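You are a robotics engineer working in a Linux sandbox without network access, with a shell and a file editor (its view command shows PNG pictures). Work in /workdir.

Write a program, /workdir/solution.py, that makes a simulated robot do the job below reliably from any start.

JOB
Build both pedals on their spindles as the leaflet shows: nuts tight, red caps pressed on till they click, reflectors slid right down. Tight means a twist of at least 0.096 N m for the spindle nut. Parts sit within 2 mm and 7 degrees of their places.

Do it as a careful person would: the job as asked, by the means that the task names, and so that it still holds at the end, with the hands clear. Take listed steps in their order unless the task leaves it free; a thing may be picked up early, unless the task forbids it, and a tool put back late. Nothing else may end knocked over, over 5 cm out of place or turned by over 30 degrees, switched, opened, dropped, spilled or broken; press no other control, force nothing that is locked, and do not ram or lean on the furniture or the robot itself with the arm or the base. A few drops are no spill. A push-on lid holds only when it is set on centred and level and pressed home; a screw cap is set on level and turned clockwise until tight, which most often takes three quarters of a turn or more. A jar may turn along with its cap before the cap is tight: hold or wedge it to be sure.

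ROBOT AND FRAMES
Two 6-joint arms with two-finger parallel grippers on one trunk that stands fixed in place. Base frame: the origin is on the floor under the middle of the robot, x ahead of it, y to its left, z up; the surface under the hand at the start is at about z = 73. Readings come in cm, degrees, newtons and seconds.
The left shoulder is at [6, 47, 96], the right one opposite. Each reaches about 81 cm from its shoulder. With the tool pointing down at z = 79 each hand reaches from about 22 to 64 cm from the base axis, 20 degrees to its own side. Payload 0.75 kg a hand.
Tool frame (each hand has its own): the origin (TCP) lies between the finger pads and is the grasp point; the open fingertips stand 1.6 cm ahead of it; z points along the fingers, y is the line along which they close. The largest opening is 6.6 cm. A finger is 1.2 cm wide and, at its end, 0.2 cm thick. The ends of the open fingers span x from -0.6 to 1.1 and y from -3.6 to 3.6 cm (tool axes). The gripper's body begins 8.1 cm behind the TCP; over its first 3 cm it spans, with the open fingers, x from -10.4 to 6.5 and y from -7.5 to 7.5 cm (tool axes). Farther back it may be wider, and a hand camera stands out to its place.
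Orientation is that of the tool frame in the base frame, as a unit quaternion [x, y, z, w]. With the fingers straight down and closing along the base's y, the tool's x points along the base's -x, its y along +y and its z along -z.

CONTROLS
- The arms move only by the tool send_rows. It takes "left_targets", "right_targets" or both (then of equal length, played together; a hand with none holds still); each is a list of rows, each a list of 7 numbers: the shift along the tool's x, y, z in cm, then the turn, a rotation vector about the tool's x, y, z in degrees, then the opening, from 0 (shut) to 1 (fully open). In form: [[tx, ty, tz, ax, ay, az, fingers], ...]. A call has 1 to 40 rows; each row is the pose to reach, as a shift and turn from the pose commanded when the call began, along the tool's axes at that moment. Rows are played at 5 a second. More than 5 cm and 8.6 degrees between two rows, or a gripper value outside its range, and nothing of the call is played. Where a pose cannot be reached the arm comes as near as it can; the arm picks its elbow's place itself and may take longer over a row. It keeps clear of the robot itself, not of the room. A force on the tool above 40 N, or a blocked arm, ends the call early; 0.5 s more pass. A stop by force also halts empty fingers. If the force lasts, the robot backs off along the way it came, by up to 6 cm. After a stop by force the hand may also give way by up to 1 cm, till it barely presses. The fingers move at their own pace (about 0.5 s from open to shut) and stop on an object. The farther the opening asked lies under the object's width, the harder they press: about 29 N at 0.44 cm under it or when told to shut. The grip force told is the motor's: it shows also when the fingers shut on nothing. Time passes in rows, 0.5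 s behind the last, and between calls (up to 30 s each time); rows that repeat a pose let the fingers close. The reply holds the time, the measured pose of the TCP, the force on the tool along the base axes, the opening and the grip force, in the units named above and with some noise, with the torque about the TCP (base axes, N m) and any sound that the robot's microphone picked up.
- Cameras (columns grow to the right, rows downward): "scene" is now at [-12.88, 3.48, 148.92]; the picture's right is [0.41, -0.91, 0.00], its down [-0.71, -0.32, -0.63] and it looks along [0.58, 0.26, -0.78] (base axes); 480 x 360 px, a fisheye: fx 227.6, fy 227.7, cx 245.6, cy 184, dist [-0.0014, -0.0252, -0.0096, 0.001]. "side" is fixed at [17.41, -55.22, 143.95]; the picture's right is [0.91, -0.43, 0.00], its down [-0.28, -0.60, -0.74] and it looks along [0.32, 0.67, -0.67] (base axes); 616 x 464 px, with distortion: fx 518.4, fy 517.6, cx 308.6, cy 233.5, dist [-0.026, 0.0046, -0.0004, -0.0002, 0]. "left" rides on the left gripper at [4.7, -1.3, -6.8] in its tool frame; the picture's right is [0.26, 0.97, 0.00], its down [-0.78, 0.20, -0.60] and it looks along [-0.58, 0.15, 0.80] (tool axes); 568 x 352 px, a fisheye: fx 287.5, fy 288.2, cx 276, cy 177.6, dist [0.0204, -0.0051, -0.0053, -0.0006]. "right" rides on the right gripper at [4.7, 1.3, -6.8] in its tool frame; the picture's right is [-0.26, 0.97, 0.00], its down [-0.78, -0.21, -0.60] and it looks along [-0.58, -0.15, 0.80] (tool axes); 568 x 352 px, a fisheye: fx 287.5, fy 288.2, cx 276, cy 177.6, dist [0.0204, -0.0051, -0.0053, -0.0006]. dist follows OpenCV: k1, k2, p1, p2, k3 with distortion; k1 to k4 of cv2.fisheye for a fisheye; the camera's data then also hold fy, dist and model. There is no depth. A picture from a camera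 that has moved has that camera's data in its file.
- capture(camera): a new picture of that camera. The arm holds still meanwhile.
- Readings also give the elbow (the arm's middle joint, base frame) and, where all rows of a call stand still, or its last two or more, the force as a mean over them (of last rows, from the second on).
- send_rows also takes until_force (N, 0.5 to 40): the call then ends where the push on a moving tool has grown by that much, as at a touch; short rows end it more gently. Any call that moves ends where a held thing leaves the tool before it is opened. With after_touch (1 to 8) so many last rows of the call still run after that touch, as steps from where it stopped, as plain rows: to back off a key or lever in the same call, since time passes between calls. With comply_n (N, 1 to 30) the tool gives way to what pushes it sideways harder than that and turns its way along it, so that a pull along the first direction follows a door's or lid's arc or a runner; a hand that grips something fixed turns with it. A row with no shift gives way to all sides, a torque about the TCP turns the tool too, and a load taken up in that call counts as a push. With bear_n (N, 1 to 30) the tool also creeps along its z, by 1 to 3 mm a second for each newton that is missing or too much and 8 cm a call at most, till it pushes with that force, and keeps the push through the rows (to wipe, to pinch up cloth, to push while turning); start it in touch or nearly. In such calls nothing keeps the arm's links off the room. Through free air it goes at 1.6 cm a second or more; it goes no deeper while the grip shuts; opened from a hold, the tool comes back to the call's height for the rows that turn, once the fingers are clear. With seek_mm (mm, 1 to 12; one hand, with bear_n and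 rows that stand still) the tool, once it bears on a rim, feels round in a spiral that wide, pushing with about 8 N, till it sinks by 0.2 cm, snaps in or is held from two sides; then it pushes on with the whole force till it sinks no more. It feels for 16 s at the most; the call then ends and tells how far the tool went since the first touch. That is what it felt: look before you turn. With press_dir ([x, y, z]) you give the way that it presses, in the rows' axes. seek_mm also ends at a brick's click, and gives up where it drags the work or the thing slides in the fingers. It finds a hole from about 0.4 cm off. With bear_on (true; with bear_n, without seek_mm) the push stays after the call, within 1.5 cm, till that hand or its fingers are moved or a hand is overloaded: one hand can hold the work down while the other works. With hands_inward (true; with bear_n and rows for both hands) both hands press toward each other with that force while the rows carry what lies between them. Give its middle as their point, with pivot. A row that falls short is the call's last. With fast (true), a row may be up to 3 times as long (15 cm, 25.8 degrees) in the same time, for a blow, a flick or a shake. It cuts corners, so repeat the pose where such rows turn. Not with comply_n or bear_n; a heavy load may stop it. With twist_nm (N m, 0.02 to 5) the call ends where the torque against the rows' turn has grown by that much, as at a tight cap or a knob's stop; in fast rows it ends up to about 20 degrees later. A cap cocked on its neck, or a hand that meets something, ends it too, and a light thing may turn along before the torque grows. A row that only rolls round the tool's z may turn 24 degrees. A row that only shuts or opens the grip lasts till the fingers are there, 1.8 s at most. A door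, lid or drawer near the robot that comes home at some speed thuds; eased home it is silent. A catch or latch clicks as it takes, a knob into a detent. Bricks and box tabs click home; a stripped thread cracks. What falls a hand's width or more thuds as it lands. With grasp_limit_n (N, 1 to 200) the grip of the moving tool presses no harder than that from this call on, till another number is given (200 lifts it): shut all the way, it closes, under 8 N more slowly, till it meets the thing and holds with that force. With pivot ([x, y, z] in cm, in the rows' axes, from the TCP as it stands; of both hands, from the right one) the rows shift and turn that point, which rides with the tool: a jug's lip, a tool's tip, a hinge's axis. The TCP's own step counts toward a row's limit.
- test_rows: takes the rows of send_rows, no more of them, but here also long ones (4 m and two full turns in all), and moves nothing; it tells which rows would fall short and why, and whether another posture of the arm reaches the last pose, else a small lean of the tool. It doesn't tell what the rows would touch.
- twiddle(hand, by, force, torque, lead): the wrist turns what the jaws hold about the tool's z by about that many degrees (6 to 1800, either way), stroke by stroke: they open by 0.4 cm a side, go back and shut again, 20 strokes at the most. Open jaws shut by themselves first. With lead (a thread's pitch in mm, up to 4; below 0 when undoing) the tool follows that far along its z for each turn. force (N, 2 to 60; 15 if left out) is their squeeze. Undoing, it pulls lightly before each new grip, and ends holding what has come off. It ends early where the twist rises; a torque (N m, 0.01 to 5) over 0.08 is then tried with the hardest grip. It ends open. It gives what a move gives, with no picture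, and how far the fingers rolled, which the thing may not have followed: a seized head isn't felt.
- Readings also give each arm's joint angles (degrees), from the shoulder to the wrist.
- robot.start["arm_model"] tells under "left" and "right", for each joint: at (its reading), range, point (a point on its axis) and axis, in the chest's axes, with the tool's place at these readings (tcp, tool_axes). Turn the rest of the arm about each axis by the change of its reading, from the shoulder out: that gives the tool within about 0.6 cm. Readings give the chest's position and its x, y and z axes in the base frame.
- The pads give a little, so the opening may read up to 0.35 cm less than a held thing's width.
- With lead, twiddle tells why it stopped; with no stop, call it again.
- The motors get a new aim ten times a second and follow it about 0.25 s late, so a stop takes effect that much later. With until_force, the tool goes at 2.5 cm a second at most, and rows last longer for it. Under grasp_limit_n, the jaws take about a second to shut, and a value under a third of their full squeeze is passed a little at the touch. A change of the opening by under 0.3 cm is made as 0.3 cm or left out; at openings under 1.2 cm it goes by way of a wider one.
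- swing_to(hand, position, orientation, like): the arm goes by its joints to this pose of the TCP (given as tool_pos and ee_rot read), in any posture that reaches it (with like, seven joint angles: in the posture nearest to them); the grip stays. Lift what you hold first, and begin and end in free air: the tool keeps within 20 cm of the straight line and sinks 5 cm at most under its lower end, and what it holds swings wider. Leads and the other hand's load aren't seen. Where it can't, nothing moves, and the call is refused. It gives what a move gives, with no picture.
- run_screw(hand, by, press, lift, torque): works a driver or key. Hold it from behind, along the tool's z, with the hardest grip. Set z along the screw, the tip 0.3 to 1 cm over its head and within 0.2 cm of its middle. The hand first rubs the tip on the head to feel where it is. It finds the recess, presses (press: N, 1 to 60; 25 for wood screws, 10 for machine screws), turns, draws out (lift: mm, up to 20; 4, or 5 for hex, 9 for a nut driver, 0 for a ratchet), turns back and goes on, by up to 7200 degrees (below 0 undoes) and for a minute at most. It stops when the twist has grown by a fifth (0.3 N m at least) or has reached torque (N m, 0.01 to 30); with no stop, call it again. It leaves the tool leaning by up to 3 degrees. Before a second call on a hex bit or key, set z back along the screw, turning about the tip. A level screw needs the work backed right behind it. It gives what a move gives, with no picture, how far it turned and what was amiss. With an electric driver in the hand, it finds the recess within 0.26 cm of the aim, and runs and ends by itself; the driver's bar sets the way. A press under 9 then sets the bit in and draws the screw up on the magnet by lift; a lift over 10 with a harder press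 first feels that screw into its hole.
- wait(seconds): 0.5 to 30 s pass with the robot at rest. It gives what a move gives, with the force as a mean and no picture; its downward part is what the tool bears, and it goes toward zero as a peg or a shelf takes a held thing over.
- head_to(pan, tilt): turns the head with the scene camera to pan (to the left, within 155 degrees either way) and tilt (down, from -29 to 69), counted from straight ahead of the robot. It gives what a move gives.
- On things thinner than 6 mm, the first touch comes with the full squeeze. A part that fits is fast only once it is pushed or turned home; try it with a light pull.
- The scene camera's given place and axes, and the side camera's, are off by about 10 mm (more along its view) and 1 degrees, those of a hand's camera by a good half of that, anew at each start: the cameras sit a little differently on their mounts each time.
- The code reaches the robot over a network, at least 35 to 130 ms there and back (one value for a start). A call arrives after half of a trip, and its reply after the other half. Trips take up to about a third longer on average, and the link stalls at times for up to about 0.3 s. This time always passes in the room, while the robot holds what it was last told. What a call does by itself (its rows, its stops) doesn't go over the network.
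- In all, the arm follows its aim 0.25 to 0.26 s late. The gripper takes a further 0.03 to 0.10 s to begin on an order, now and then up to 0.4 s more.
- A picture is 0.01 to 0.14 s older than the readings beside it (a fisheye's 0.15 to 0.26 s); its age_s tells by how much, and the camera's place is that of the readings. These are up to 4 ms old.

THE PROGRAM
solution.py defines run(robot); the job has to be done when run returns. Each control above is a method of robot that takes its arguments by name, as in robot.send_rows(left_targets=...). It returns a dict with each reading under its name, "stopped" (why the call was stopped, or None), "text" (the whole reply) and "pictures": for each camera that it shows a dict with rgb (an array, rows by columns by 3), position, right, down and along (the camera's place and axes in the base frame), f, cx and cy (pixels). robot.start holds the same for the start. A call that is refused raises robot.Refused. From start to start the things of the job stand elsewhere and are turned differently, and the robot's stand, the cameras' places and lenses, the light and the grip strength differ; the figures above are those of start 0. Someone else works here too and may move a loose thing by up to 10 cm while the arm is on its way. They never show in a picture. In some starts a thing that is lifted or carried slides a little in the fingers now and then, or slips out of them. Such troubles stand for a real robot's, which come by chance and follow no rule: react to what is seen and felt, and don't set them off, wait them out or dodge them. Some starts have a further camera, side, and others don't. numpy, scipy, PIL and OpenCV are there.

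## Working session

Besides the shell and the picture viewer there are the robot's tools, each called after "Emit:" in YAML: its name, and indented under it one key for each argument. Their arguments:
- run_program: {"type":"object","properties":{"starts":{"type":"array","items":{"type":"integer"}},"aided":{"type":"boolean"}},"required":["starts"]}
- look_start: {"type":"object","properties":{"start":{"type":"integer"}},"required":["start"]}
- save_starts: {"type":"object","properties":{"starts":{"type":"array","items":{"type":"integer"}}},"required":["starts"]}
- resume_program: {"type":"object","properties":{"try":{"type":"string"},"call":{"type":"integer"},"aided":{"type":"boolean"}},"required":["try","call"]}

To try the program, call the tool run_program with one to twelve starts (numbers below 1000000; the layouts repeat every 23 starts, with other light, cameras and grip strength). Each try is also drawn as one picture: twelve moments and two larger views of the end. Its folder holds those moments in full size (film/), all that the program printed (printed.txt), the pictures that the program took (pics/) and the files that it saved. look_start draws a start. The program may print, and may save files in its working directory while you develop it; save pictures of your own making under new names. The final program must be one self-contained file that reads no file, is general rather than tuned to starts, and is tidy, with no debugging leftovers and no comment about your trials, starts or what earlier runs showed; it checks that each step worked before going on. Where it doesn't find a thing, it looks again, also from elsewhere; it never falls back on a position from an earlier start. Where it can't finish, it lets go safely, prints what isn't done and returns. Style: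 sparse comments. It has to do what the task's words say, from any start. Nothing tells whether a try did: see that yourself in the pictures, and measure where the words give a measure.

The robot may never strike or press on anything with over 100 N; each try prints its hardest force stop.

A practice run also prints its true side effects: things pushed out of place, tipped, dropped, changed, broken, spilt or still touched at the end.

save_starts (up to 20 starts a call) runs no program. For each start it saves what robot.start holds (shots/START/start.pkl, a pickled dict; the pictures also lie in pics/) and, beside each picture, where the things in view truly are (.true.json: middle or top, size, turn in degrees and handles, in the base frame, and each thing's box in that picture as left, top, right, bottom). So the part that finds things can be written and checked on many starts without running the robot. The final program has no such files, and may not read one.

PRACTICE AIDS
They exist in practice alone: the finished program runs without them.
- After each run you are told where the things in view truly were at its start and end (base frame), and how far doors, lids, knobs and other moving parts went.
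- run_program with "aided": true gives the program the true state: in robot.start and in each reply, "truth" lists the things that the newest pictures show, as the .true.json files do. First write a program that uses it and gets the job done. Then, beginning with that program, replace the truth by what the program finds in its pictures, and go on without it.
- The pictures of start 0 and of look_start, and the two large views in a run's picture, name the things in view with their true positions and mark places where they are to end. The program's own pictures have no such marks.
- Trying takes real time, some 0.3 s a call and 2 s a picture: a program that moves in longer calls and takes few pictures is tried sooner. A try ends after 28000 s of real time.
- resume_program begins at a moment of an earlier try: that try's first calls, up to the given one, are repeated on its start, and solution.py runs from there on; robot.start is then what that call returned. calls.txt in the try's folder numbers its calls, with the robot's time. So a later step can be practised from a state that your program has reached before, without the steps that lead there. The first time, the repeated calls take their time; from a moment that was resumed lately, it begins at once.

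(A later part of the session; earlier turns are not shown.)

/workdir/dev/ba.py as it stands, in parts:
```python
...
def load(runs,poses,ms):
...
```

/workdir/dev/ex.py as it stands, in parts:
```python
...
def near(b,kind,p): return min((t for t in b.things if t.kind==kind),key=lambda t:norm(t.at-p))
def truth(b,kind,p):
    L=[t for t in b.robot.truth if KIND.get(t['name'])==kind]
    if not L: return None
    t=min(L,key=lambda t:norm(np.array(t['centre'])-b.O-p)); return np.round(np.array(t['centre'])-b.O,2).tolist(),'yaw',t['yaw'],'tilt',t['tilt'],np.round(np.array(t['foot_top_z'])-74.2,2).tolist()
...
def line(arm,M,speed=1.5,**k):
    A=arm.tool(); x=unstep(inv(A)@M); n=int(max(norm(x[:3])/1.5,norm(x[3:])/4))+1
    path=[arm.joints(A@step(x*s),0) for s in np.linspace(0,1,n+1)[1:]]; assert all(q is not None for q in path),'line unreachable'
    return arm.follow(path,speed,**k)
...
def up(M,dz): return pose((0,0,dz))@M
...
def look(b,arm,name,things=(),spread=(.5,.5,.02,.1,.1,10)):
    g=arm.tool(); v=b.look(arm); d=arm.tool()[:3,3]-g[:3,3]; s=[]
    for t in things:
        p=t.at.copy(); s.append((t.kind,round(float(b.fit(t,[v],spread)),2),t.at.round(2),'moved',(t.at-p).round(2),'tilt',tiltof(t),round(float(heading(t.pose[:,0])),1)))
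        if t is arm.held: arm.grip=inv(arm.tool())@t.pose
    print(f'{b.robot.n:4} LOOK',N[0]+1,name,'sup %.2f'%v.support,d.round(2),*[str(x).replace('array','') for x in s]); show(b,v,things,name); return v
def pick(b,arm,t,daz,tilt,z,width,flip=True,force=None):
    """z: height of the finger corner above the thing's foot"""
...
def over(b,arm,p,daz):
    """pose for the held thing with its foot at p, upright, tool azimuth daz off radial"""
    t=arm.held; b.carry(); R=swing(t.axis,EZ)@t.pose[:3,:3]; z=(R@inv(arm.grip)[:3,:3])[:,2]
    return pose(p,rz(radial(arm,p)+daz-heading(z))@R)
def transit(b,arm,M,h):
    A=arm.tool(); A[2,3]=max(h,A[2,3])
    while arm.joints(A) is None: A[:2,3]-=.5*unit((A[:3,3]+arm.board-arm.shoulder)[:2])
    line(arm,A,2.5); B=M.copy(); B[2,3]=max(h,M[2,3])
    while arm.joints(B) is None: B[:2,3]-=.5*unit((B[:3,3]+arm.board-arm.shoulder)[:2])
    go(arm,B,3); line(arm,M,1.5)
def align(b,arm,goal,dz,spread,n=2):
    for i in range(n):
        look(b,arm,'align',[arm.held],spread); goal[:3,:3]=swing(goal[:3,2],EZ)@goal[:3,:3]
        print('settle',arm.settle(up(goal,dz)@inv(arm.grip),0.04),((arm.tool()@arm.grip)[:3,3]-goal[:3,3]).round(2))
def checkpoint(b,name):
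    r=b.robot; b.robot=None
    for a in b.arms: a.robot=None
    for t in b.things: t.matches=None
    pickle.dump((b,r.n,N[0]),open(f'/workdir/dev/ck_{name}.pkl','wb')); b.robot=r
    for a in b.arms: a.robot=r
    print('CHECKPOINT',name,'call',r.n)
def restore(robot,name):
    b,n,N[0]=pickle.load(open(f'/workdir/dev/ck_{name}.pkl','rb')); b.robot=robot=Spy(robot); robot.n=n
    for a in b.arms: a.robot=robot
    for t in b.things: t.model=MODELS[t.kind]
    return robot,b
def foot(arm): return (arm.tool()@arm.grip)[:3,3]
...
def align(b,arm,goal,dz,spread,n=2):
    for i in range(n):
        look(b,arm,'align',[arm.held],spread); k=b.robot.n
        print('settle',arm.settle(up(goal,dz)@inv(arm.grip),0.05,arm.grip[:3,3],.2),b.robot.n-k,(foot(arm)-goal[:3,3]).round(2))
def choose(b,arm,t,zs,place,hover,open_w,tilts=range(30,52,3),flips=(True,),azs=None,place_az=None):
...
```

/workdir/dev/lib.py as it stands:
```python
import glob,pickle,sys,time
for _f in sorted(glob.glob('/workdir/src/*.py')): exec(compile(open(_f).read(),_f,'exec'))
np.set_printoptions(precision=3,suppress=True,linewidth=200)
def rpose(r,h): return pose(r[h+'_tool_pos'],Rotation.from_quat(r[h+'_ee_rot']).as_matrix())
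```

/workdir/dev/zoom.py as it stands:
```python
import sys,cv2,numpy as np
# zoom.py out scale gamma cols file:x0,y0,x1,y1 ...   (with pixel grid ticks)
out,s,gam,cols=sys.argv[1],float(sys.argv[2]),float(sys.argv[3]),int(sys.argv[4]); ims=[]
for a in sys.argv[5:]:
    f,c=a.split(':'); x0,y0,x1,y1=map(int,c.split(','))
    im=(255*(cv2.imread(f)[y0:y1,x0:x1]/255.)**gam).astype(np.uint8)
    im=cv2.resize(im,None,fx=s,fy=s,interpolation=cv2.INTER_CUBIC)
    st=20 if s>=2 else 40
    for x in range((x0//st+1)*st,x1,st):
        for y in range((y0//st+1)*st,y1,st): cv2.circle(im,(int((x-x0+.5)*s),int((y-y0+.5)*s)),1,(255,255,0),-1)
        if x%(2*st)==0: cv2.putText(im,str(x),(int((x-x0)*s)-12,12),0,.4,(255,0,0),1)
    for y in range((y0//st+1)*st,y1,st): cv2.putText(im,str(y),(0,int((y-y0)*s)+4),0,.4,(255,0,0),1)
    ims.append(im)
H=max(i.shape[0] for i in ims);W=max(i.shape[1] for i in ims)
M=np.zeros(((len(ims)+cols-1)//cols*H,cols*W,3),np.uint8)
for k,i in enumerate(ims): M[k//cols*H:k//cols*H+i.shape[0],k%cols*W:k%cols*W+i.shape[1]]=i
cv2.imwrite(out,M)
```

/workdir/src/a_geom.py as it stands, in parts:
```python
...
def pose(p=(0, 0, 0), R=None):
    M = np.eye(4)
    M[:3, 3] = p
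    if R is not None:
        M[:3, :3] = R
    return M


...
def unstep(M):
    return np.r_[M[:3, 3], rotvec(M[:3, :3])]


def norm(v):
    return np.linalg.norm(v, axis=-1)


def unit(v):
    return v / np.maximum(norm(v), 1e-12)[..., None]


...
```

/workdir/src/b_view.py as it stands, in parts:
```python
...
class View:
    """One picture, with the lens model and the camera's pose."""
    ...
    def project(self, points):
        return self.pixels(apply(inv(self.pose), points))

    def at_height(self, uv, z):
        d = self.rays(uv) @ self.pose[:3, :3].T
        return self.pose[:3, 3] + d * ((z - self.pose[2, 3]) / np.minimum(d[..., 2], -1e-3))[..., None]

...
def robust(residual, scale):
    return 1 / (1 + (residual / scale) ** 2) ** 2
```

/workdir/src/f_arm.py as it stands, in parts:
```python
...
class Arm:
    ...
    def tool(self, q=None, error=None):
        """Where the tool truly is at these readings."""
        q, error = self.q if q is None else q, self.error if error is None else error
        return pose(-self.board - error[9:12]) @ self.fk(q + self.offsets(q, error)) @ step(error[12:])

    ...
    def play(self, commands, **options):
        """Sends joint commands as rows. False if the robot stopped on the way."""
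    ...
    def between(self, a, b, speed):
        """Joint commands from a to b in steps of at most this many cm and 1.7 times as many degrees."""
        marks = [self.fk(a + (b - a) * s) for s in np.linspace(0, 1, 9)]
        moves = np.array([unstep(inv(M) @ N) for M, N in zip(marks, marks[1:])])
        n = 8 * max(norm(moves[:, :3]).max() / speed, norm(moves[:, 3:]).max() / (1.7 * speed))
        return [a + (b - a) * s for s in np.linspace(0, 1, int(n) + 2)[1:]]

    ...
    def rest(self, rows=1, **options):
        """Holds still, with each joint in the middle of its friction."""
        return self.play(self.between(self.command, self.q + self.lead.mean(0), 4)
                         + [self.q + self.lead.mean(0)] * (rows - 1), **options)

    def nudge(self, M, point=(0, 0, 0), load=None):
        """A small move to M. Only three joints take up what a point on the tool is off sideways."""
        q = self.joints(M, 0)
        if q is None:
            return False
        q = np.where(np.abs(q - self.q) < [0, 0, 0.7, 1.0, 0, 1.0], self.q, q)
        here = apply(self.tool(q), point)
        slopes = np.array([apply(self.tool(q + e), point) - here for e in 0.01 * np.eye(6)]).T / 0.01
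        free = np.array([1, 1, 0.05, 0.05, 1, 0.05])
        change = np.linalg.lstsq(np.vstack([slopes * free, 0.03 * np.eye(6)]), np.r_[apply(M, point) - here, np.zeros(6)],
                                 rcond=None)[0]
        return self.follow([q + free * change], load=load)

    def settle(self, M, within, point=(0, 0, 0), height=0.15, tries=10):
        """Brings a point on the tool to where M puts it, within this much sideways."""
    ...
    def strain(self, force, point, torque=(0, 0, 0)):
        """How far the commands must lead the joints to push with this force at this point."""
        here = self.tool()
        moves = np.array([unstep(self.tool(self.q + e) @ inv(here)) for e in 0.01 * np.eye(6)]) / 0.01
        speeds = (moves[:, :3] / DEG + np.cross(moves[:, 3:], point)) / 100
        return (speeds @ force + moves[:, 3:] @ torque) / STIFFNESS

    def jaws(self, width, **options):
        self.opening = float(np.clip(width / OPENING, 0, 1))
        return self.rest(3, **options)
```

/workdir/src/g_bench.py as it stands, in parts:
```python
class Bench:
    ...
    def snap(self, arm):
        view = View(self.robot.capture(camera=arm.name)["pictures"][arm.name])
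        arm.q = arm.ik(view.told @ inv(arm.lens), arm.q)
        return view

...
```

```bash
cd /workdir
cat > solution.py <<'EOF'
import sys; sys.path.insert(0,'/workdir/dev')
from ex import *
def run(robot):
    robot,b=restore(robot,'body0'); arm=b.arms[1]; S=np.array([0,-SPINDLE_Y,0])
    body=near(b,'body',S); body.pose=pose(S+[0,0,SEAT],rz(28))
    t=near(b,'bearing',(-3,-16.5,1)); tilt,flip,d1,d2=choose(b,arm,t,-.35,S+[0,0,9],3,3.6)
    pick(b,arm,t,d1,tilt,-.35,3.6)
    line(arm,up(arm.tool(),3),1.5); look(b,arm,'lifted',[t],(.1,.1,.05,1,1,2)); print(truth(b,'bearing',t.at))
    goal=over(b,arm,S+[0,0,9.0],d2)
    transit(b,arm,up(goal,2.6)@inv(arm.grip),14); align(b,arm,goal,2.3,(.05,.05,.02,1,1,2)); print(truth(b,'bearing',t.at))
    b.goal=goal
    checkpoint(b,'hoverb')
    rng=np.random.default_rng(0); out=unit(arm.tool()[:3,2]*[1,1,0]); side=np.cross(EZ,out); P=arm.grip[:3,3]
    def rel(): h=foot(arm)-goal[:3,3]; return '(%d,%d,%d)'%(round(h@out*100),round(h@side*100),round(h[2]*100))
    for lean in (0,5,8):
        G=pose(goal[:3,3],rot(-side*lean)@goal[:3,:3])
        for k in range(6):
            n0=robot.n; bias=-out*(0.06 if lean else 0)
            arm.settle(pose(bias+[0,0,2.1])@G@inv(arm.grip),.06,P,.15,6); s=[robot.n-n0,rel()]
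            for i in range(7):
                h=foot(arm)[2]-goal[2,3]
                if h<1.25: break
                arm.nudge(pose(bias*(i<2)+[0,0,h-.3-.05*i])@G@inv(arm.grip),P,np.zeros(6)); s.append(rel())
            ok=foot(arm)[2]-goal[2,3]<1.3
            b.snap(arm); print(lean,'OK ' if ok else 'no ',*s,truth(b,'bearing',t.at)[::4])
EOF
```

```text
(no output)
```

Emit:
resume_program:
  try: "011_start0"
  call: 82
  aided: true

```text
start 0: the program ran to its end; ended at 319 s after 255 calls; force stops 0; side effects: ped bearing1 is still touched; picture: runs/017_start0/film.png
truly, at the start (base frame, cm): pedal body middle [65.6, 16.8, 77.7], turned 28.0 degrees; pedal bearing middle [55.5, 16.0, 75.3], turned -90.0 degrees; amber reflector middle [54.5, 24.0, 77.0], turned -90.0 degrees; amber reflector middle [54.5, 29.5, 77.0], turned -90.0 degrees; pedal body middle [64.7, -15.7, 77.7], turned 19.0 degrees; pedal bearing middle [55.5, -17.0, 75.3], turned -90.0 degrees; amber reflector middle [54.5, -25.0, 77.0], turned -90.0 degrees; amber reflector middle [54.5, -30.5, 77.0], turned -90.0 degrees; spindle nut middle [42.9, 14.9, 74.6], turned 28.0 degrees; dust cap middle [36.8, 20.6, 74.1], turned -153.0 degrees; spindle nut middle [47.0, -17.0, 74.6], turned -90.0 degrees; dust cap middle [41.9, -23.9, 75.3], turned -177.0 degrees; blue nipple driver middle [36.2, 49.0, 79.6], turned -90.0 degrees; rim plug middle [25.3, 47.6, 75.2], turned -90.0 degrees; driver holder middle [36.0, 49.0, 75.3], turned -90.0 degrees; rim plug middle [21.7, 47.6, 75.2], turned -90.0 degrees
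truly, at the end (base frame, cm): pedal body middle [65.6, 16.8, 77.7], turned 28.0 degrees; pedal bearing middle [55.5, 16.0, 75.3], turned -90.0 degrees; amber reflector middle [54.5, 24.0, 77.0], turned -90.0 degrees; amber reflector middle [54.5, 29.5, 77.0], turned -90.0 degrees; pedal body middle [58.1, -7.0, 80.3], turned 27.0 degrees; pedal bearing middle [58.4, -6.8, 85.2], turned -13.0 degrees; amber reflector middle [54.5, -25.0, 77.0], turned -90.0 degrees; amber reflector middle [54.5, -30.5, 77.0], turned -90.0 degrees; spindle nut middle [42.9, 14.9, 74.6], turned 28.0 degrees; dust cap middle [36.8, 20.6, 74.1], turned -153.0 degrees; spindle nut middle [47.0, -17.0, 74.6], turned -90.0 degrees; dust cap middle [41.9, -23.9, 75.3], turned -177.0 degrees; pedal holder middle [58.3, -0.8, 79.6], turned -92.0 degrees; pedal parts board middle [56.5, -0.5, 74.7], turned -90.0 degrees; pedal leaflet middle [83.8, 1.3, 86.3], turned -91.0 degrees; blue nipple driver middle [36.2, 49.0, 79.6], turned -90.0 degrees
1 -0.05  2.26]
 112 LOOK 17 align sup 0.94 [ 0.   -0.07 -0.  ] ('bearing', 0.96, ([ 0.01, -6.31, 11.26]), 'moved', ([0., 0., 0.]), 'tilt', ([-0.1, -0.1]), -12.9)
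settle True 3 [-0.04  0.02  2.29]
([0.0, -6.3, 11.6], 'yaw', -12.0, 'tilt', 1, [11.3, 12.0])
CHECKPOINT hoverb call 115
0 no  1 (1,-3,206) (2,13,165) (10,7,160) (11,5,159) (12,4,158) (13,4,158) (14,3,157) (15,2,156) ([0.0, -6.1, 11.0], 2)
0 no  6 (-10,15,162) (11,-35,170) (14,-30,170) (13,-30,169) (13,-30,169) (13,-29,169) (13,-28,169) (13,-28,169) ([0.3, -6.3, 11.1], 6)
0 no  6 (6,7,205) (-3,4,157) (3,3,154) (18,3,139) (14,5,142) (14,5,142) (14,4,142) (14,4,142) ([0.0, -6.2, 10.9], 9)
0 no  6 (9,0,220) (6,-11,218) (-5,3,175) (5,6,145) (7,4,144) (8,4,144) (10,3,143) (11,3,142) ([0.0, -6.2, 10.9], 9)
0 no  4 (3,1,201) (-2,2,172) (1,2,148) (3,5,144) (7,2,143) (8,2,142) (10,2,142) (11,2,141) ([0.0, -6.3, 10.9], 9)
0 no  2 (3,1,216) (-8,-2,161) (3,7,143) (13,4,141) (11,5,141) (12,5,140) (15,3,138) (15,3,138) ([0.0, -6.2, 10.9], 9)
5 no  6 (-19,-21,199) (-15,-20,161) (-1,-21,157) (1,-23,156) (14,-14,155) (18,0,146) (15,2,141) (15,2,143) ([0.0, -6.3, 11.0], 6)
5 no  5 (-2,-2,210) (-11,5,177) (-1,2,157) (4,7,143) (8,7,141) (11,5,143) (13,3,141) (14,4,140) ([-0.1, -6.3, 10.9], 6)
5 no  6 (-14,17,199) (-7,-4,163) (8,-6,154) (10,-5,154) (11,-5,154) (11,-6,154) (12,-6,154) (13,-9,156) ([0.1, -6.3, 11.1], 5)
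5 no  3 (-7,0,207) (4,-3,183) (6,1,163) (6,15,148) (10,14,146) (16,10,143) (32,11,140) (32,13,139) ([0.0, -6.1, 11.0], 16)
5 no  4 (-2,4,211) (7,10,191) (-4,8,150) (9,13,138) (10,13,139) (11,13,139) (12,13,139) (14,13,136) ([-0.1, -6.3, 10.9], 16)
5 no  3 (-8,-5,203) (-10,-3,162) (4,14,139) (9,10,135) (11,9,134) (11,9,134) (11,9,134) (13,10,134) ([-0.1, -6.3, 10.9], 16)
8 no  2 (-5,-3,223) (9,-10,196) (-3,-4,161) (6,9,138) (11,9,136) (14,9,135) (16,9,134) (16,9,134) ([-0.1, -6.3, 10.9], 15)
8 no  6 (2,4,227) (2,1,202) (-6,-2,162) (9,13,138) (14,11,134) (15,10,134) (15,10,134) (16,11,134) ([-0.1, -6.3, 10.9], 15)
8 OK  4 (-6,-1,211) (3,-22,214) (-5,3,160) (8,9,138) (20,8,131) (24,8,129) (23,11,129) (24,12,129) ([-0.1, -6.3, 10.9], 19)
8 no  6 (5,-5,217) (1,0,201) (-6,2,164) (12,10,132) (13,9,131) (13,9,131) (14,9,131) (14,8,131) ([-0.2, -6.3, 10.9], 18)
8 OK  2 (-3,0,214) (-11,-4,169) (-7,-3,163) (11,-3,149) (7,12,131) (15,11,128) (15,11,128) (16,11,128) ([-0.2, -6.3, 10.9], 18)
8 no  6 (-2,-3,196) (3,-1,202) (-7,-13,169) (1,-16,153) (9,-13,150) (15,-11,147) (27,-8,142) (19,5,140) ([-0.1, -6.3, 11.0], 18)
```

```bash
cd /workdir; cat runs/017_start0/printed.txt | cut -c1-220
```

```text
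plan [  0.5  36.    1.  -50.   20. ]
  87 LOOK 12 pre sup 0.55 [-0.11 -0.18  0.21] ('bearing', 1.0, ([ -3.03, -16.7 ,   0.8 ]), 'moved', ([-0.03, -0.2 ,  0.  ]), 'tilt', ([-0., -0.]), -90.0)
  90 LOOK 13 pre2 sup 0.71 [-0.    0.18 -0.22] ('bearing', 0.99, ([ -3.01, -16.53,   0.79]), 'moved', ([ 0.02,  0.17, -0.01]), 'tilt', ([0., 0.]), -90.0)
settle True
  92 at         [ -3.92 -16.28   1.67] w 3.6 0.1 F [-2.3 -4.  -0.6] held None
  93 shut       [ -3.81 -16.07   1.89] w 1.76 29.2 F [-4.6 -4.2  0.1] held None
  95 LOOK 14 shut sup 0.74 [-0.06 -0.04 -0.04] ('bearing', 0.96, ([ -2.89, -16.4 ,   0.78]), 'moved', ([0.17, 0.16, 0.03]), 'tilt', ([-0.3, -0.2]), -90.1)
  98 LOOK 15 lifted sup 0.59 [-0.01 -0.08 -0.07] ('bearing', 0.97, ([ -2.88, -16.28,   3.9 ]), 'moved', ([-0.  , -0.  ,  0.04]), 'tilt', ([-0.6, -0.7]), -90.2)
([-2.9, -16.3, 4.4], 'yaw', -89.0, 'tilt', 1, [4.1, 4.7])
 104 LOOK 16 align sup 0.92 [ 0.03 -0.13 -0.01] ('bearing', 0.96, ([ 0.09, -6.22, 11.63]), 'moved', ([0.06, 0.08, 0.  ]), 'tilt', ([-0.2,  0.2]), -12.6)
settle True 6 [ 0.01 -0.05  2.26]
 112 LOOK 17 align sup 0.94 [ 0.   -0.07 -0.  ] ('bearing', 0.96, ([ 0.01, -6.31, 11.26]), 'moved', ([0., 0., 0.]), 'tilt', ([-0.1, -0.1]), -12.9)
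settle True 3 [-0.04  0.02  2.29]
([0.0, -6.3, 11.6], 'yaw', -12.0, 'tilt', 1, [11.3, 12.0])
CHECKPOINT hoverb call 115
0 no  1 (1,-3,206) (2,13,165) (10,7,160) (11,5,159) (12,4,158) (13,4,158) (14,3,157) (15,2,156) ([0.0, -6.1, 11.0], 2)
0 no  6 (-10,15,162) (11,-35,170) (14,-30,170) (13,-30,169) (13,-30,169) (13,-29,169) (13,-28,169) (13,-28,169) ([0.3, -6.3, 11.1], 6)
0 no  6 (6,7,205) (-3,4,157) (3,3,154) (18,3,139) (14,5,142) (14,5,142) (14,4,142) (14,4,142) ([0.0, -6.2, 10.9], 9)
0 no  6 (9,0,220) (6,-11,218) (-5,3,175) (5,6,145) (7,4,144) (8,4,144) (10,3,143) (11,3,142) ([0.0, -6.2, 10.9], 9)
0 no  4 (3,1,201) (-2,2,172) (1,2,148) (3,5,144) (7,2,143) (8,2,142) (10,2,142) (11,2,141) ([0.0, -6.3, 10.9], 9)
0 no  2 (3,1,216) (-8,-2,161) (3,7,143) (13,4,141) (11,5,141) (12,5,140) (15,3,138) (15,3,138) ([0.0, -6.2, 10.9], 9)
5 no  6 (-19,-21,199) (-15,-20,161) (-1,-21,157) (1,-23,156) (14,-14,155) (18,0,146) (15,2,141) (15,2,143) ([0.0, -6.3, 11.0], 6)
5 no  5 (-2,-2,210) (-11,5,177) (-1,2,157) (4,7,143) (8,7,141) (11,5,143) (13,3,141) (14,4,140) ([-0.1, -6.3, 10.9], 6)
5 no  6 (-14,17,199) (-7,-4,163) (8,-6,154) (10,-5,154) (11,-5,154) (11,-6,154) (12,-6,154) (13,-9,156) ([0.1, -6.3, 11.1], 5)
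5 no  3 (-7,0,207) (4,-3,183) (6,1,163) (6,15,148) (10,14,146) (16,10,143) (32,11,140) (32,13,139) ([0.0, -6.1, 11.0], 16)
5 no  4 (-2,4,211) (7,10,191) (-4,8,150) (9,13,138) (10,13,139) (11,13,139) (12,13,139) (14,13,136) ([-0.1, -6.3, 10.9], 16)
5 no  3 (-8,-5,203) (-10,-3,162) (4,14,139) (9,10,135) (11,9,134) (11,9,134) (11,9,134) (13,10,134) ([-0.1, -6.3, 10.9], 16)
8 no  2 (-5,-3,223) (9,-10,196) (-3,-4,161) (6,9,138) (11,9,136) (14,9,135) (16,9,134) (16,9,134) ([-0.1, -6.3, 10.9], 15)
8 no  6 (2,4,227) (2,1,202) (-6,-2,162) (9,13,138) (14,11,134) (15,10,134) (15,10,134) (16,11,134) ([-0.1, -6.3, 10.9], 15)
8 OK  4 (-6,-1,211) (3,-22,214) (-5,3,160) (8,9,138) (20,8,131) (24,8,129) (23,11,129) (24,12,129) ([-0.1, -6.3, 10.9], 19)
8 no  6 (5,-5,217) (1,0,201) (-6,2,164) (12,10,132) (13,9,131) (13,9,131) (14,9,131) (14,8,131) ([-0.2, -6.3, 10.9], 18)
8 OK  2 (-3,0,214) (-11,-4,169) (-7,-3,163) (11,-3,149) (7,12,131) (15,11,128) (15,11,128) (16,11,128) ([-0.2, -6.3, 10.9], 18)
8 no  6 (-2,-3,196) (3,-1,202) (-7,-13,169) (1,-16,153) (9,-13,150) (15,-11,147) (27,-8,142) (19,5,140) ([-0.1, -6.3, 11.0], 18)
```

```bash
cd /workdir; F=$(ls runs/017_start0/pics/*.png | tail -19 | head -12); python3 dev/zoom.py /tmp/a.png 3.4 0.7 4 $(for f in $F; do echo $f:240,125,330,215; done); echo $F
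```

```text
runs/017_start0/pics/133_right.png runs/017_start0/pics/147_right.png runs/017_start0/pics/162_right.png runs/017_start0/pics/177_right.png runs/017_start0/pics/193_right.png runs/017_start0/pics/206_right.png runs/017_start0/pics/216_right.png runs/017_start0/pics/231_right.png runs/017_start0/pics/245_right.png runs/017_start0/pics/260_right.png runs/017_start0/pics/272_right.png runs/017_start0/pics/285_right.png
```

View /tmp/a.png

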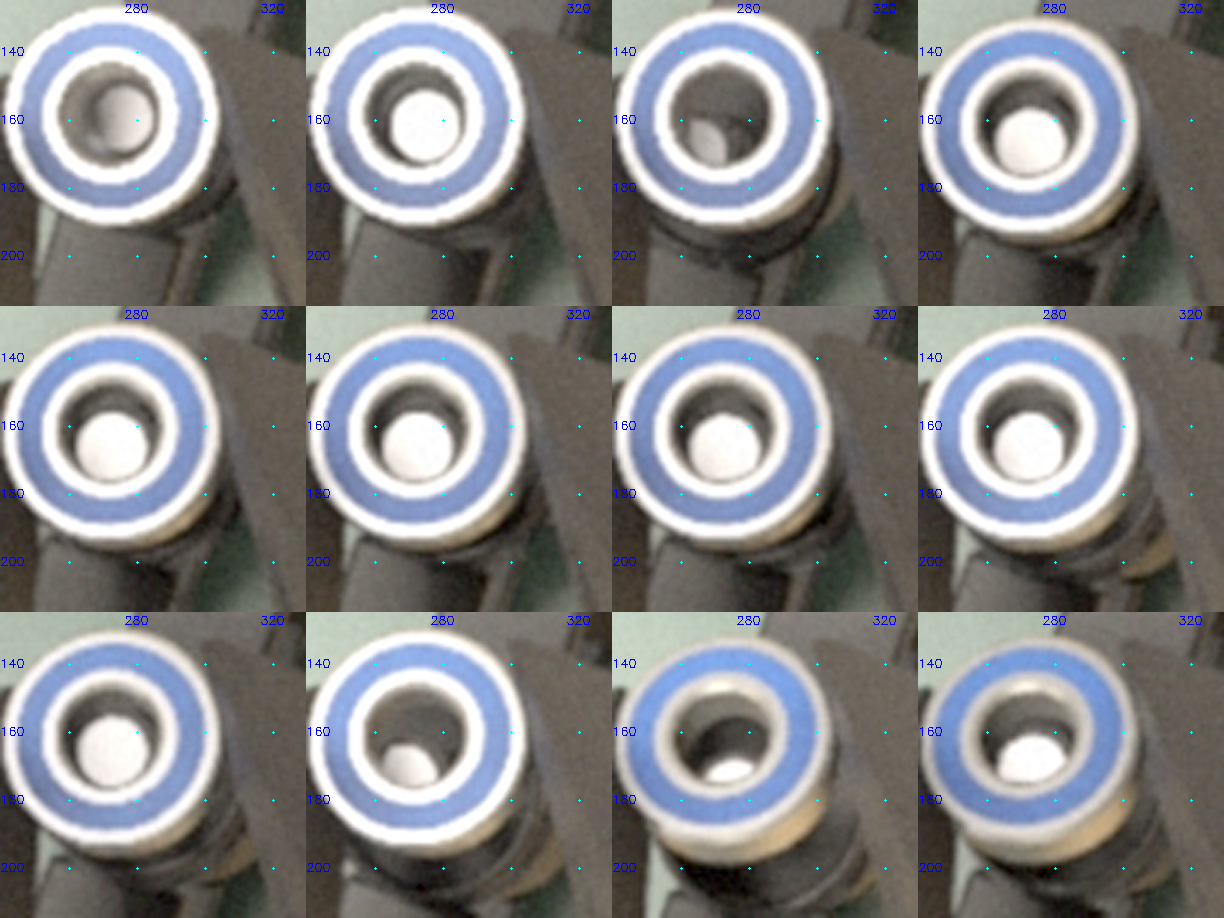

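```bash
cd /workdir; cat > solution.py <<'EOF'
import sys; sys.path.insert(0,'/workdir/dev')
from ex import *
def torques(arm):
    r=arm.reply; F=np.array(r[arm.name+'_mean force']); T=np.array(r[arm.name+'_moment'])
    here=arm.fk(arm.q); mv=np.array([unstep(arm.fk(arm.q+e)@inv(here)) for e in .01*np.eye(6)])/.01
    sp=(mv[:,:3]/DEG+np.cross(mv[:,3:],here[:3,3]))/100
    return sp@F+mv[:,3:]@T
def run(robot):
    robot,b=restore(robot,'hoverb'); arm=b.arms[1]
    line(arm,up(arm.tool(),1.2),1); arm.rest(3); print(arm.q); c=arm.command.copy(); e=np.array([0,1,0,0,0,0])/1.15
    for name,seq in [('0.01',[.01]),('0.05',[.05]),('0.2',[.2]),('0.5',[.5]),('1.0',[1.0]),('1+.01',[1.0,.01]),('1+.1',[1.0,.1]),('zero',[])]:
        D=[];Q=[]
        for k in range(14):
            q0=arm.q.copy(); s=1 if k%2 else -1
            arm.play([c+s*e*d for d in seq]+[c]*4); D.append(np.r_[-torques(arm)/STIFFNESS+arm.q-c,arm.reply[arm.name+'_mean force']]); Q.append(arm.q-q0)
        D=np.array(D); print(name,'aim sd',D.std(0).round(2),'alt',(D[1::2].mean(0)-D[::2].mean(0))[:3].round(2),'dq',np.std(Q,0).round(2))
EOF
```

```text
(no output)
```

Emit:
resume_program:
  try: "017_start0"
  call: 115
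  aided: true

```text
start 0: the program ran to its end; ended at 327 s after 114 calls; force stops 0; side effects: ped bearing1 is still touched; picture: runs/018_start0/film.png
truly, at the start (base frame, cm): pedal body middle [65.6, 16.8, 77.7], turned 28.0 degrees; pedal bearing middle [55.5, 16.0, 75.3], turned -90.0 degrees; amber reflector middle [54.5, 24.0, 77.0], turned -90.0 degrees; amber reflector middle [54.5, 29.5, 77.0], turned -90.0 degrees; pedal body middle [64.7, -15.7, 77.7], turned 19.0 degrees; pedal bearing middle [55.5, -17.0, 75.3], turned -90.0 degrees; amber reflector middle [54.5, -25.0, 77.0], turned -90.0 degrees; amber reflector middle [54.5, -30.5, 77.0], turned -90.0 degrees; spindle nut middle [42.9, 14.9, 74.6], turned 28.0 degrees; dust cap middle [36.8, 20.6, 74.1], turned -153.0 degrees; spindle nut middle [47.0, -17.0, 74.6], turned -90.0 degrees; dust cap middle [41.9, -23.9, 75.3], turned -177.0 degrees; blue nipple driver middle [36.2, 49.0, 79.6], turned -90.0 degrees; rim plug middle [25.3, 47.6, 75.2], turned -90.0 degrees; driver holder middle [36.0, 49.0, 75.3], turned -90.0 degrees; rim plug middle [21.7, 47.6, 75.2], turned -90.0 degrees
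truly, at the end (base frame, cm): pedal body middle [65.6, 16.8, 77.7], turned 28.0 degrees; pedal bearing middle [55.5, 16.0, 75.3], turned -90.0 degrees; amber reflector middle [54.5, 24.0, 77.0], turned -90.0 degrees; amber reflector middle [54.5, 29.5, 77.0], turned -90.0 degrees; pedal body middle [58.5, -6.7, 80.3], turned 28.0 degrees; pedal bearing middle [58.5, -6.8, 87.6], turned -12.0 degrees; amber reflector middle [54.5, -25.0, 77.0], turned -90.0 degrees; amber reflector middle [54.5, -30.5, 77.0], turned -90.0 degrees; spindle nut middle [42.9, 14.9, 74.6], turned 28.0 degrees; dust cap middle [36.8, 20.6, 74.1], turned -153.0 degrees; spindle nut middle [47.0, -17.0, 74.6], turned -90.0 degrees; dust cap middle [41.9, -23.9, 75.3], turned -177.0 degrees; pedal holder middle [58.5, -0.5, 79.6], turned -90.0 degrees; pedal parts board middle [56.5, -0.5, 74.7], turned -90.0 degrees; pedal leaflet middle [83.8, 1.3, 86.3], turned -91.0 degrees; blue nipple driver middle [36.2, 49.0, 79.6], turned -90.0 degrees
[ 33.408  44.967  62.624  20.558  39.586 142.8  ]
0.01 aim sd [0.2  0.08 0.18 0.16 0.4  0.11 2.18 1.32 0.41] alt [0.14 0.07 0.15] dq [0.   0.02 0.04 0.01 0.03 0.03]
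0.05 aim sd [0.16 0.08 0.17 0.2  0.39 0.14 1.99 1.35 0.37] alt [0.09 0.02 0.04] dq [0.   0.01 0.02 0.   0.02 0.  ]
0.2 aim sd [0.25 0.12 0.26 0.2  0.54 0.17 2.98 1.85 0.59] alt [0.26 0.15 0.31] dq [0.01 0.01 0.06 0.05 0.07 0.05]
0.5 aim sd [0.16 0.11 0.16 0.29 0.37 0.19 1.89 1.24 0.34] alt [-0.1  -0.07 -0.13] dq [0.03 0.03 0.05 0.23 0.13 0.11]
1.0 aim sd [0.24 0.11 0.32 0.29 0.51 0.22 3.14 2.03 0.48] alt [ 0.03 -0.06 -0.16] dq [0.03 0.01 0.14 0.32 0.17 0.3 ]
1+.01 aim sd [0.26 0.18 0.4  0.28 0.63 0.18 4.15 2.68 0.82] alt [-0.02 -0.07 -0.17] dq [0.01 0.01 0.14 0.26 0.25 0.25]
1+.1 aim sd [0.21 0.15 0.32 0.21 0.57 0.3  3.49 2.25 0.76] alt [-0.11 -0.17 -0.34] dq [0.01 0.01 0.08 0.27 0.22 0.33]
zero aim sd [0.06 0.02 0.02 0.1  0.07 0.15 0.33 0.21 0.17] alt [0.05 0.02 0.02] dq [0.01 0.   0.01 0.02 0.02 0.  ]
```

```bash
cd /workdir; sed -i 's/return self.follow(\[q + free \* change\], load=load)/return self.follow([q + free * change], 0.25, load)/' src/f_arm.py
cat > solution.py <<'EOF'
import sys; sys.path.insert(0,'/workdir/dev')
from ex import *
def run(robot):
    robot,b=restore(robot,'hoverb'); arm=b.arms[1]; t=arm.held; goal=b.goal
    out=unit(arm.tool()[:3,2]*[1,1,0]); side=np.cross(EZ,out); P=arm.grip[:3,3]
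    def rel(): h=foot(arm)-goal[:3,3]; return '(%d,%d,%d)'%(round(h@out*100),round(h@side*100),round(h[2]*100))
    def H(): return foot(arm)[2]-goal[2,3]
    def at(r,z): return pose(out*r+[0,0,z])@G@inv(arm.grip)
    for lean in (6,3):
        G=pose(goal[:3,3],rot(side*lean)@goal[:3,:3])
        for k in range(4):
            n0=robot.n
            arm.settle(at(.1,2.15),.08,P,.15,6); s=[robot.n-n0,rel()]
            for i in range(5):
                h=H(); arm.nudge(at(.1,h-.3),P,np.zeros(6)); s.append(rel())
                if h-H()<.06 and H()<1.85 or H()<1.3: break
            s.append('|')
            for i in range(5):
                if H()<1.3: break
                r=(foot(arm)-goal[:3,3])@out
                arm.nudge(at(r-.12,H()),P,arm.strain(-2*out-2*EZ,foot(arm))); s.append(rel())
            s.append('|')
            for i in range(3):
                if H()<1.0: break
                r=(foot(arm)-goal[:3,3])@out
                arm.nudge(at(r,H()-.25),P,arm.strain(-1.5*out,foot(arm))); s.append(rel())
            ok=H()<1.3
            b.snap(arm); print(lean,'OK ' if ok else 'no ',*s,truth(b,'bearing',t.at)[::4])
            for i in range(8):
                if H()>1.95: break
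                arm.nudge(at((foot(arm)-goal[:3,3])@out,H()+.3),P,np.zeros(6))
EOF
```

```text
(no output)
```

Emit:
resume_program:
  try: "017_start0"
  call: 115
  aided: true

```text
start 0: the program ran to its end; ended at 349 s after 137 calls; force stops 0; side effects: ped bearing1 is still touched; picture: runs/019_start0/film.png
truly, at the start (base frame, cm): pedal body middle [65.6, 16.8, 77.7], turned 28.0 degrees; pedal bearing middle [55.5, 16.0, 75.3], turned -90.0 degrees; amber reflector middle [54.5, 24.0, 77.0], turned -90.0 degrees; amber reflector middle [54.5, 29.5, 77.0], turned -90.0 degrees; pedal body middle [64.7, -15.7, 77.7], turned 19.0 degrees; pedal bearing middle [55.5, -17.0, 75.3], turned -90.0 degrees; amber reflector middle [54.5, -25.0, 77.0], turned -90.0 degrees; amber reflector middle [54.5, -30.5, 77.0], turned -90.0 degrees; spindle nut middle [42.9, 14.9, 74.6], turned 28.0 degrees; dust cap middle [36.8, 20.6, 74.1], turned -153.0 degrees; spindle nut middle [47.0, -17.0, 74.6], turned -90.0 degrees; dust cap middle [41.9, -23.9, 75.3], turned -177.0 degrees; blue nipple driver middle [36.2, 49.0, 79.6], turned -90.0 degrees; rim plug middle [25.3, 47.6, 75.2], turned -90.0 degrees; driver holder middle [36.0, 49.0, 75.3], turned -90.0 degrees; rim plug middle [21.7, 47.6, 75.2], turned -90.0 degrees
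truly, at the end (base frame, cm): pedal body middle [65.6, 16.8, 77.7], turned 28.0 degrees; pedal bearing middle [55.5, 16.0, 75.3], turned -90.0 degrees; amber reflector middle [54.5, 24.0, 77.0], turned -90.0 degrees; amber reflector middle [54.5, 29.5, 77.0], turned -90.0 degrees; pedal body middle [58.3, -6.9, 80.3], turned 28.0 degrees; pedal bearing middle [57.5, -8.3, 85.6], turned -13.0 degrees; amber reflector middle [54.5, -25.0, 77.0], turned -90.0 degrees; amber reflector middle [54.5, -30.5, 77.0], turned -90.0 degrees; spindle nut middle [42.9, 14.9, 74.6], turned 28.0 degrees; dust cap middle [36.8, 20.6, 74.1], turned -153.0 degrees; spindle nut middle [47.0, -17.0, 74.6], turned -90.0 degrees; dust cap middle [41.9, -23.9, 75.3], turned -177.0 degrees; pedal holder middle [58.4, -0.7, 79.6], turned -91.0 degrees; pedal parts board middle [56.5, -0.5, 74.7], turned -90.0 degrees; pedal leaflet middle [83.8, 1.3, 86.3], turned -91.0 degrees; blue nipple driver middle [36.2, 49.0, 79.6], turned -90.0 degrees
6 OK  1 (8,-4,218) (4,6,166) (23,-2,156) (23,-1,153) | (13,-1,153) (2,4,166) (-7,5,172) (-41,-29,174) (-94,-64,173) | (-116,-33,126) (-139,-33,79) ([-0.5, -7.7, 10.2], 5)
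6 no  1 (15,2,209) (1,5,160) (10,3,151) (18,4,151) | (17,3,153) (4,5,152) (3,5,152) (-4,8,151) (-9,9,151) | (-10,5,148) (-10,5,147) (-10,4,148) ([-0.1, -6.4, 10.9], 3)
6 OK  5 (10,5,202) (21,-8,173) (22,-6,168) | (-12,-1,160) (-47,-17,172) (-85,-44,173) (-146,-53,143) (-201,-15,74) | ([-0.9, -8.1, 10.2], 4)
6 OK  3 (3,-4,210) (26,-3,202) (7,6,162) (22,3,163) | (0,-6,165) (-29,-22,168) (-69,-35,172) (-114,-35,173) (-175,-19,114) | (-192,-32,86) ([-0.7, -8.2, 10.3], 4)
3 no  1 (12,6,211) (15,-5,178) (17,-9,167) (27,4,167) | (10,-12,164) (-25,-22,167) (-53,-22,167) (-86,-38,169) (-112,-29,167) | (-115,-26,168) (-119,-23,167) (-124,-22,166) ([-0.5, -7.5, 11.1], 0)
3 OK  1 (7,3,215) (13,2,188) (20,-2,167) (20,-3,168) | (8,-7,165) (-23,-31,169) (-56,-33,170) (-90,-32,172) (-154,-44,129) | (-172,-40,104) (-178,-27,86) ([-0.7, -8.0, 10.3], 1)
3 OK  3 (13,4,212) (26,-15,209) (17,-15,189) (6,2,167) (10,4,164) | (-19,-23,167) (-58,-34,169) (-91,-42,168) (-120,-27,166) (-168,-28,106) | (-177,-37,87) ([-0.6, -8.0, 10.3], 0)
3 OK  1 (7,-1,213) (12,-5,174) (20,-5,165) (20,-5,166) | (-13,-15,168) (-47,-36,166) (-82,-28,168) (-118,-22,167) (-176,-47,115) | (-195,-36,95) ([-0.7, -8.2, 10.4], 0)
```

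```bash
cd /workdir; cat runs/019_start0/printed.txt | cut -c1-260
```

```text
6 OK  1 (8,-4,218) (4,6,166) (23,-2,156) (23,-1,153) | (13,-1,153) (2,4,166) (-7,5,172) (-41,-29,174) (-94,-64,173) | (-116,-33,126) (-139,-33,79) ([-0.5, -7.7, 10.2], 5)
6 no  1 (15,2,209) (1,5,160) (10,3,151) (18,4,151) | (17,3,153) (4,5,152) (3,5,152) (-4,8,151) (-9,9,151) | (-10,5,148) (-10,5,147) (-10,4,148) ([-0.1, -6.4, 10.9], 3)
6 OK  5 (10,5,202) (21,-8,173) (22,-6,168) | (-12,-1,160) (-47,-17,172) (-85,-44,173) (-146,-53,143) (-201,-15,74) | ([-0.9, -8.1, 10.2], 4)
6 OK  3 (3,-4,210) (26,-3,202) (7,6,162) (22,3,163) | (0,-6,165) (-29,-22,168) (-69,-35,172) (-114,-35,173) (-175,-19,114) | (-192,-32,86) ([-0.7, -8.2, 10.3], 4)
3 no  1 (12,6,211) (15,-5,178) (17,-9,167) (27,4,167) | (10,-12,164) (-25,-22,167) (-53,-22,167) (-86,-38,169) (-112,-29,167) | (-115,-26,168) (-119,-23,167) (-124,-22,166) ([-0.5, -7.5, 11.1], 0)
3 OK  1 (7,3,215) (13,2,188) (20,-2,167) (20,-3,168) | (8,-7,165) (-23,-31,169) (-56,-33,170) (-90,-32,172) (-154,-44,129) | (-172,-40,104) (-178,-27,86) ([-0.7, -8.0, 10.3], 1)
3 OK  3 (13,4,212) (26,-15,209) (17,-15,189) (6,2,167) (10,4,164) | (-19,-23,167) (-58,-34,169) (-91,-42,168) (-120,-27,166) (-168,-28,106) | (-177,-37,87) ([-0.6, -8.0, 10.3], 0)
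3 OK  1 (7,-1,213) (12,-5,174) (20,-5,165) (20,-5,166) | (-13,-15,168) (-47,-36,166) (-82,-28,168) (-118,-22,167) (-176,-47,115) | (-195,-36,95) ([-0.7, -8.2, 10.4], 0)
```

```bash
cd /workdir; cat > dev/bore.py <<'EOF'
from ex import *
import json
from PIL import Image
def loadpic(f):
    d=json.load(open(f[:-4]+'.json')); d['rgb']=np.array(Image.open(f).convert('RGB')); return d
def circle(v,c,r,z,sign,span=.07):
    for it in range(4):
        a=np.arange(48)*2*np.pi/48; d=np.c_[np.cos(a),np.sin(a),0*a]; rs=r+np.linspace(-span,span,29)
        P=np.r_[c,z]+rs[None,:,None]*d[:,None]; uv=v.project(P).astype(np.float32)
        L=cv2.remap(v.light.sum(2) if sign[1] else v.light[...,0].copy(),uv,None,cv2.INTER_CUBIC); g=np.maximum(sign[0]*np.diff(L,axis=1),0)**2; w=g.sum(1)
        e=(g@(rs[1:]+rs[:-1])/2)/np.maximum(w,1e-9); W=np.minimum(w/np.median(w),1)
        J=np.c_[d[:,:2],np.ones(48)]
        for k in range(3):
            x=np.linalg.lstsq(J*W[:,None],e*W,rcond=None)[0]; W=np.minimum(w/np.median(w),1)*robust(e-J@x,.03)
        c=c+x[:2]; r=x[2]
    return c,r
def through(v,ringfoot):
    z=ringfoot[2]+.6; best=None
    blue=cv2.GaussianBlur(((v.rgb[...,2]>v.rgb[...,0]*1.25)&(v.rgb[...,2]>60)).astype(np.float32),(0,0),1)>.5
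    u=v.project(ringfoot+[0,0,.6]); yy,xx=np.mgrid[:352,:568]; m=blue&(np.hypot(xx-u[0],yy-u[1])<45); c=v.at_height(np.array([xx[m].mean(),yy[m].mean()]),z)[:2]
    c1,r1=circle(v,c,.83,z,(1,0)); c2,r2=circle(v,c1,.58,z,(-1,0)); c3,r3=circle(v,c2,.44,z,(1,1))
    u=v.project(np.r_[c2,z]); m=(np.hypot(xx-u[0],yy-u[1])<11.5)&(v.rgb.min(2)>150)
    if m.sum()<30: return None
    t,rt=circle(v,v.at_height(np.array([xx[m].mean(),yy[m].mean()]),TIP)[:2],.32,TIP,(-1,1),.05)
    return (c1+c2)/2,t,np.round([r1,r2,r3,rt],3)
if __name__=='__main__':
    b,n,_=pickle.load(open('/workdir/dev/ck_hoverb.pkl','rb')); arm=b.arms[1]; out=unit(arm.tool()[:3,2]*[1,1,0]); side=np.cross(EZ,out)
    for f in sys.argv[1:]:
        v=View(loadpic(f)); arm.q=arm.ik(v.told@inv(arm.lens)); v.pose=arm.tool()@arm.mount; ft=foot(arm); r=through(v,ft)
        if r: o=np.r_[r[0]-r[1],0]; print(f[-18:],'foot',ft.round(2),'off',np.round([o@out,o@side],3),'tip',r[1].round(2),r[2])
EOF
cd dev; python3 bore.py $(ls ../runs/017_start0/pics/*.png | tail -19|head -13) $(ls ../runs/019_start0/pics/*.png | tail -7|head -1)
```

```text
pics/133_right.png foot [ 0.01 -6.31 11.26] off [-0.036 -0.054] tip [-0.02 -6.25] [0.815 0.592 0.459 0.295]
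pics/147_right.png foot [ 0.06 -6.16 10.55] off [0.083 0.017] tip [ 0.02 -6.25] [0.816 0.589 0.46  0.303]
pics/177_right.png foot [ 0.06 -6.15 10.4 ] off [ 0.158 -0.034] tip [-0.11 -6.32] [0.831 0.582 0.478 0.294]
pics/193_right.png foot [ 0.06 -6.15 10.4 ] off [ 0.14  -0.035] tip [-0.11 -6.31] [0.83  0.586 0.473 0.297]
pics/206_right.png foot [ 0.06 -6.19 10.39] off [ 0.138 -0.043] tip [-0.1  -6.35] [0.83  0.587 0.473 0.297]
pics/216_right.png foot [ 0.04 -6.15 10.39] off [ 0.156 -0.032] tip [-0.13 -6.33] [0.83  0.583 0.477 0.294]
pics/231_right.png foot [ 0.06 -6.15 10.4 ] off [ 0.126 -0.046] tip [-0.13 -6.34] [0.833 0.59  0.473 0.295]
pics/245_right.png foot [ 0.06 -6.15 10.38] off [ 0.109 -0.022] tip [-0.1  -6.34] [0.837 0.583 0.479 0.294]
pics/260_right.png foot [ 0.13 -6.26 10.55] off [ 0.277 -0.213] tip [-0.28 -6.49] [0.83  0.595 0.467 0.262]
pics/285_right.png foot [-0.01 -6.13 10.33] off [ 0.287 -0.022] tip [-0.26 -6.45] [0.808 0.56  0.447 0.287]
pics/296_right.png foot [ 0.01 -6.16 10.34] off [ 0.261 -0.031] tip [-0.24 -6.46] [0.807 0.557 0.444 0.282]
pics/175_right.png foot [-0.07 -6.34 10.46] off [-0.002 -0.   ] tip [-0.1  -6.36] [0.824 0.596 0.462 0.302]
```

```bash
cd /workdir; cat > solution.py <<'EOF'
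import sys; sys.path.insert(0,'/workdir/dev')
from ex import *
from bore import through
def run(robot):
    robot,b=restore(robot,'hoverb'); arm=b.arms[1]; t=arm.held; goal=b.goal
    out=unit(arm.tool()[:3,2]*[1,1,0]); side=np.cross(EZ,out); P=arm.grip[:3,3]
    def H(): return foot(arm)[2]-goal[2,3]
    def see(tag):
        arm.play([arm.command]*2); v=b.snap(arm); v.pose=arm.tool()@arm.mount; r=through(v,foot(arm)+[0,0,.1]); o=np.r_[r[0]-r[1],0] if r else None
        print(robot.n,tag,'H %.2f'%H(),None if o is None else np.round([o@out,o@side],3),'F',np.round(np.array([out,side,EZ])@arm.reply['right_mean force'],1),truth(b,'bearing',t.at)[::2]); return o
    def at(d,z): return pose(np.r_[(foot(arm)-goal[:3,3]+d)[:2],z])@goal@inv(arm.grip)
    arm.settle(up(goal,1.95)@inv(arm.grip),.05,P,.1,8)
    for k in range(3):
        for i in range(8):
            o=see('hover')
            if o is None: o=foot(arm)-goal[:3,3]
            if norm(o[:2])<.035: break
            arm.nudge(at(-o,H()),P)
        for i in range(6):
            h=H(); c=arm.q+arm.lead.mean(0); c[1]=arm.q[1]+arm.lead[1,1]+.15
            arm.play(arm.between(arm.command,c,.2)); see('down')
            if h-H()<.03 and H()<1.7 or H()<1.3: break
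        arm.rest(); see('rest')
        arm.jaws(2.6); see('open')
        if truth(b,'bearing',t.at)[0][2]<10.5: break
        arm.jaws(0); see('shut'); arm.nudge(at(np.zeros(3),1.95),P); arm.nudge(at(np.zeros(3),1.95),P)
EOF
```

```text
(no output)
```

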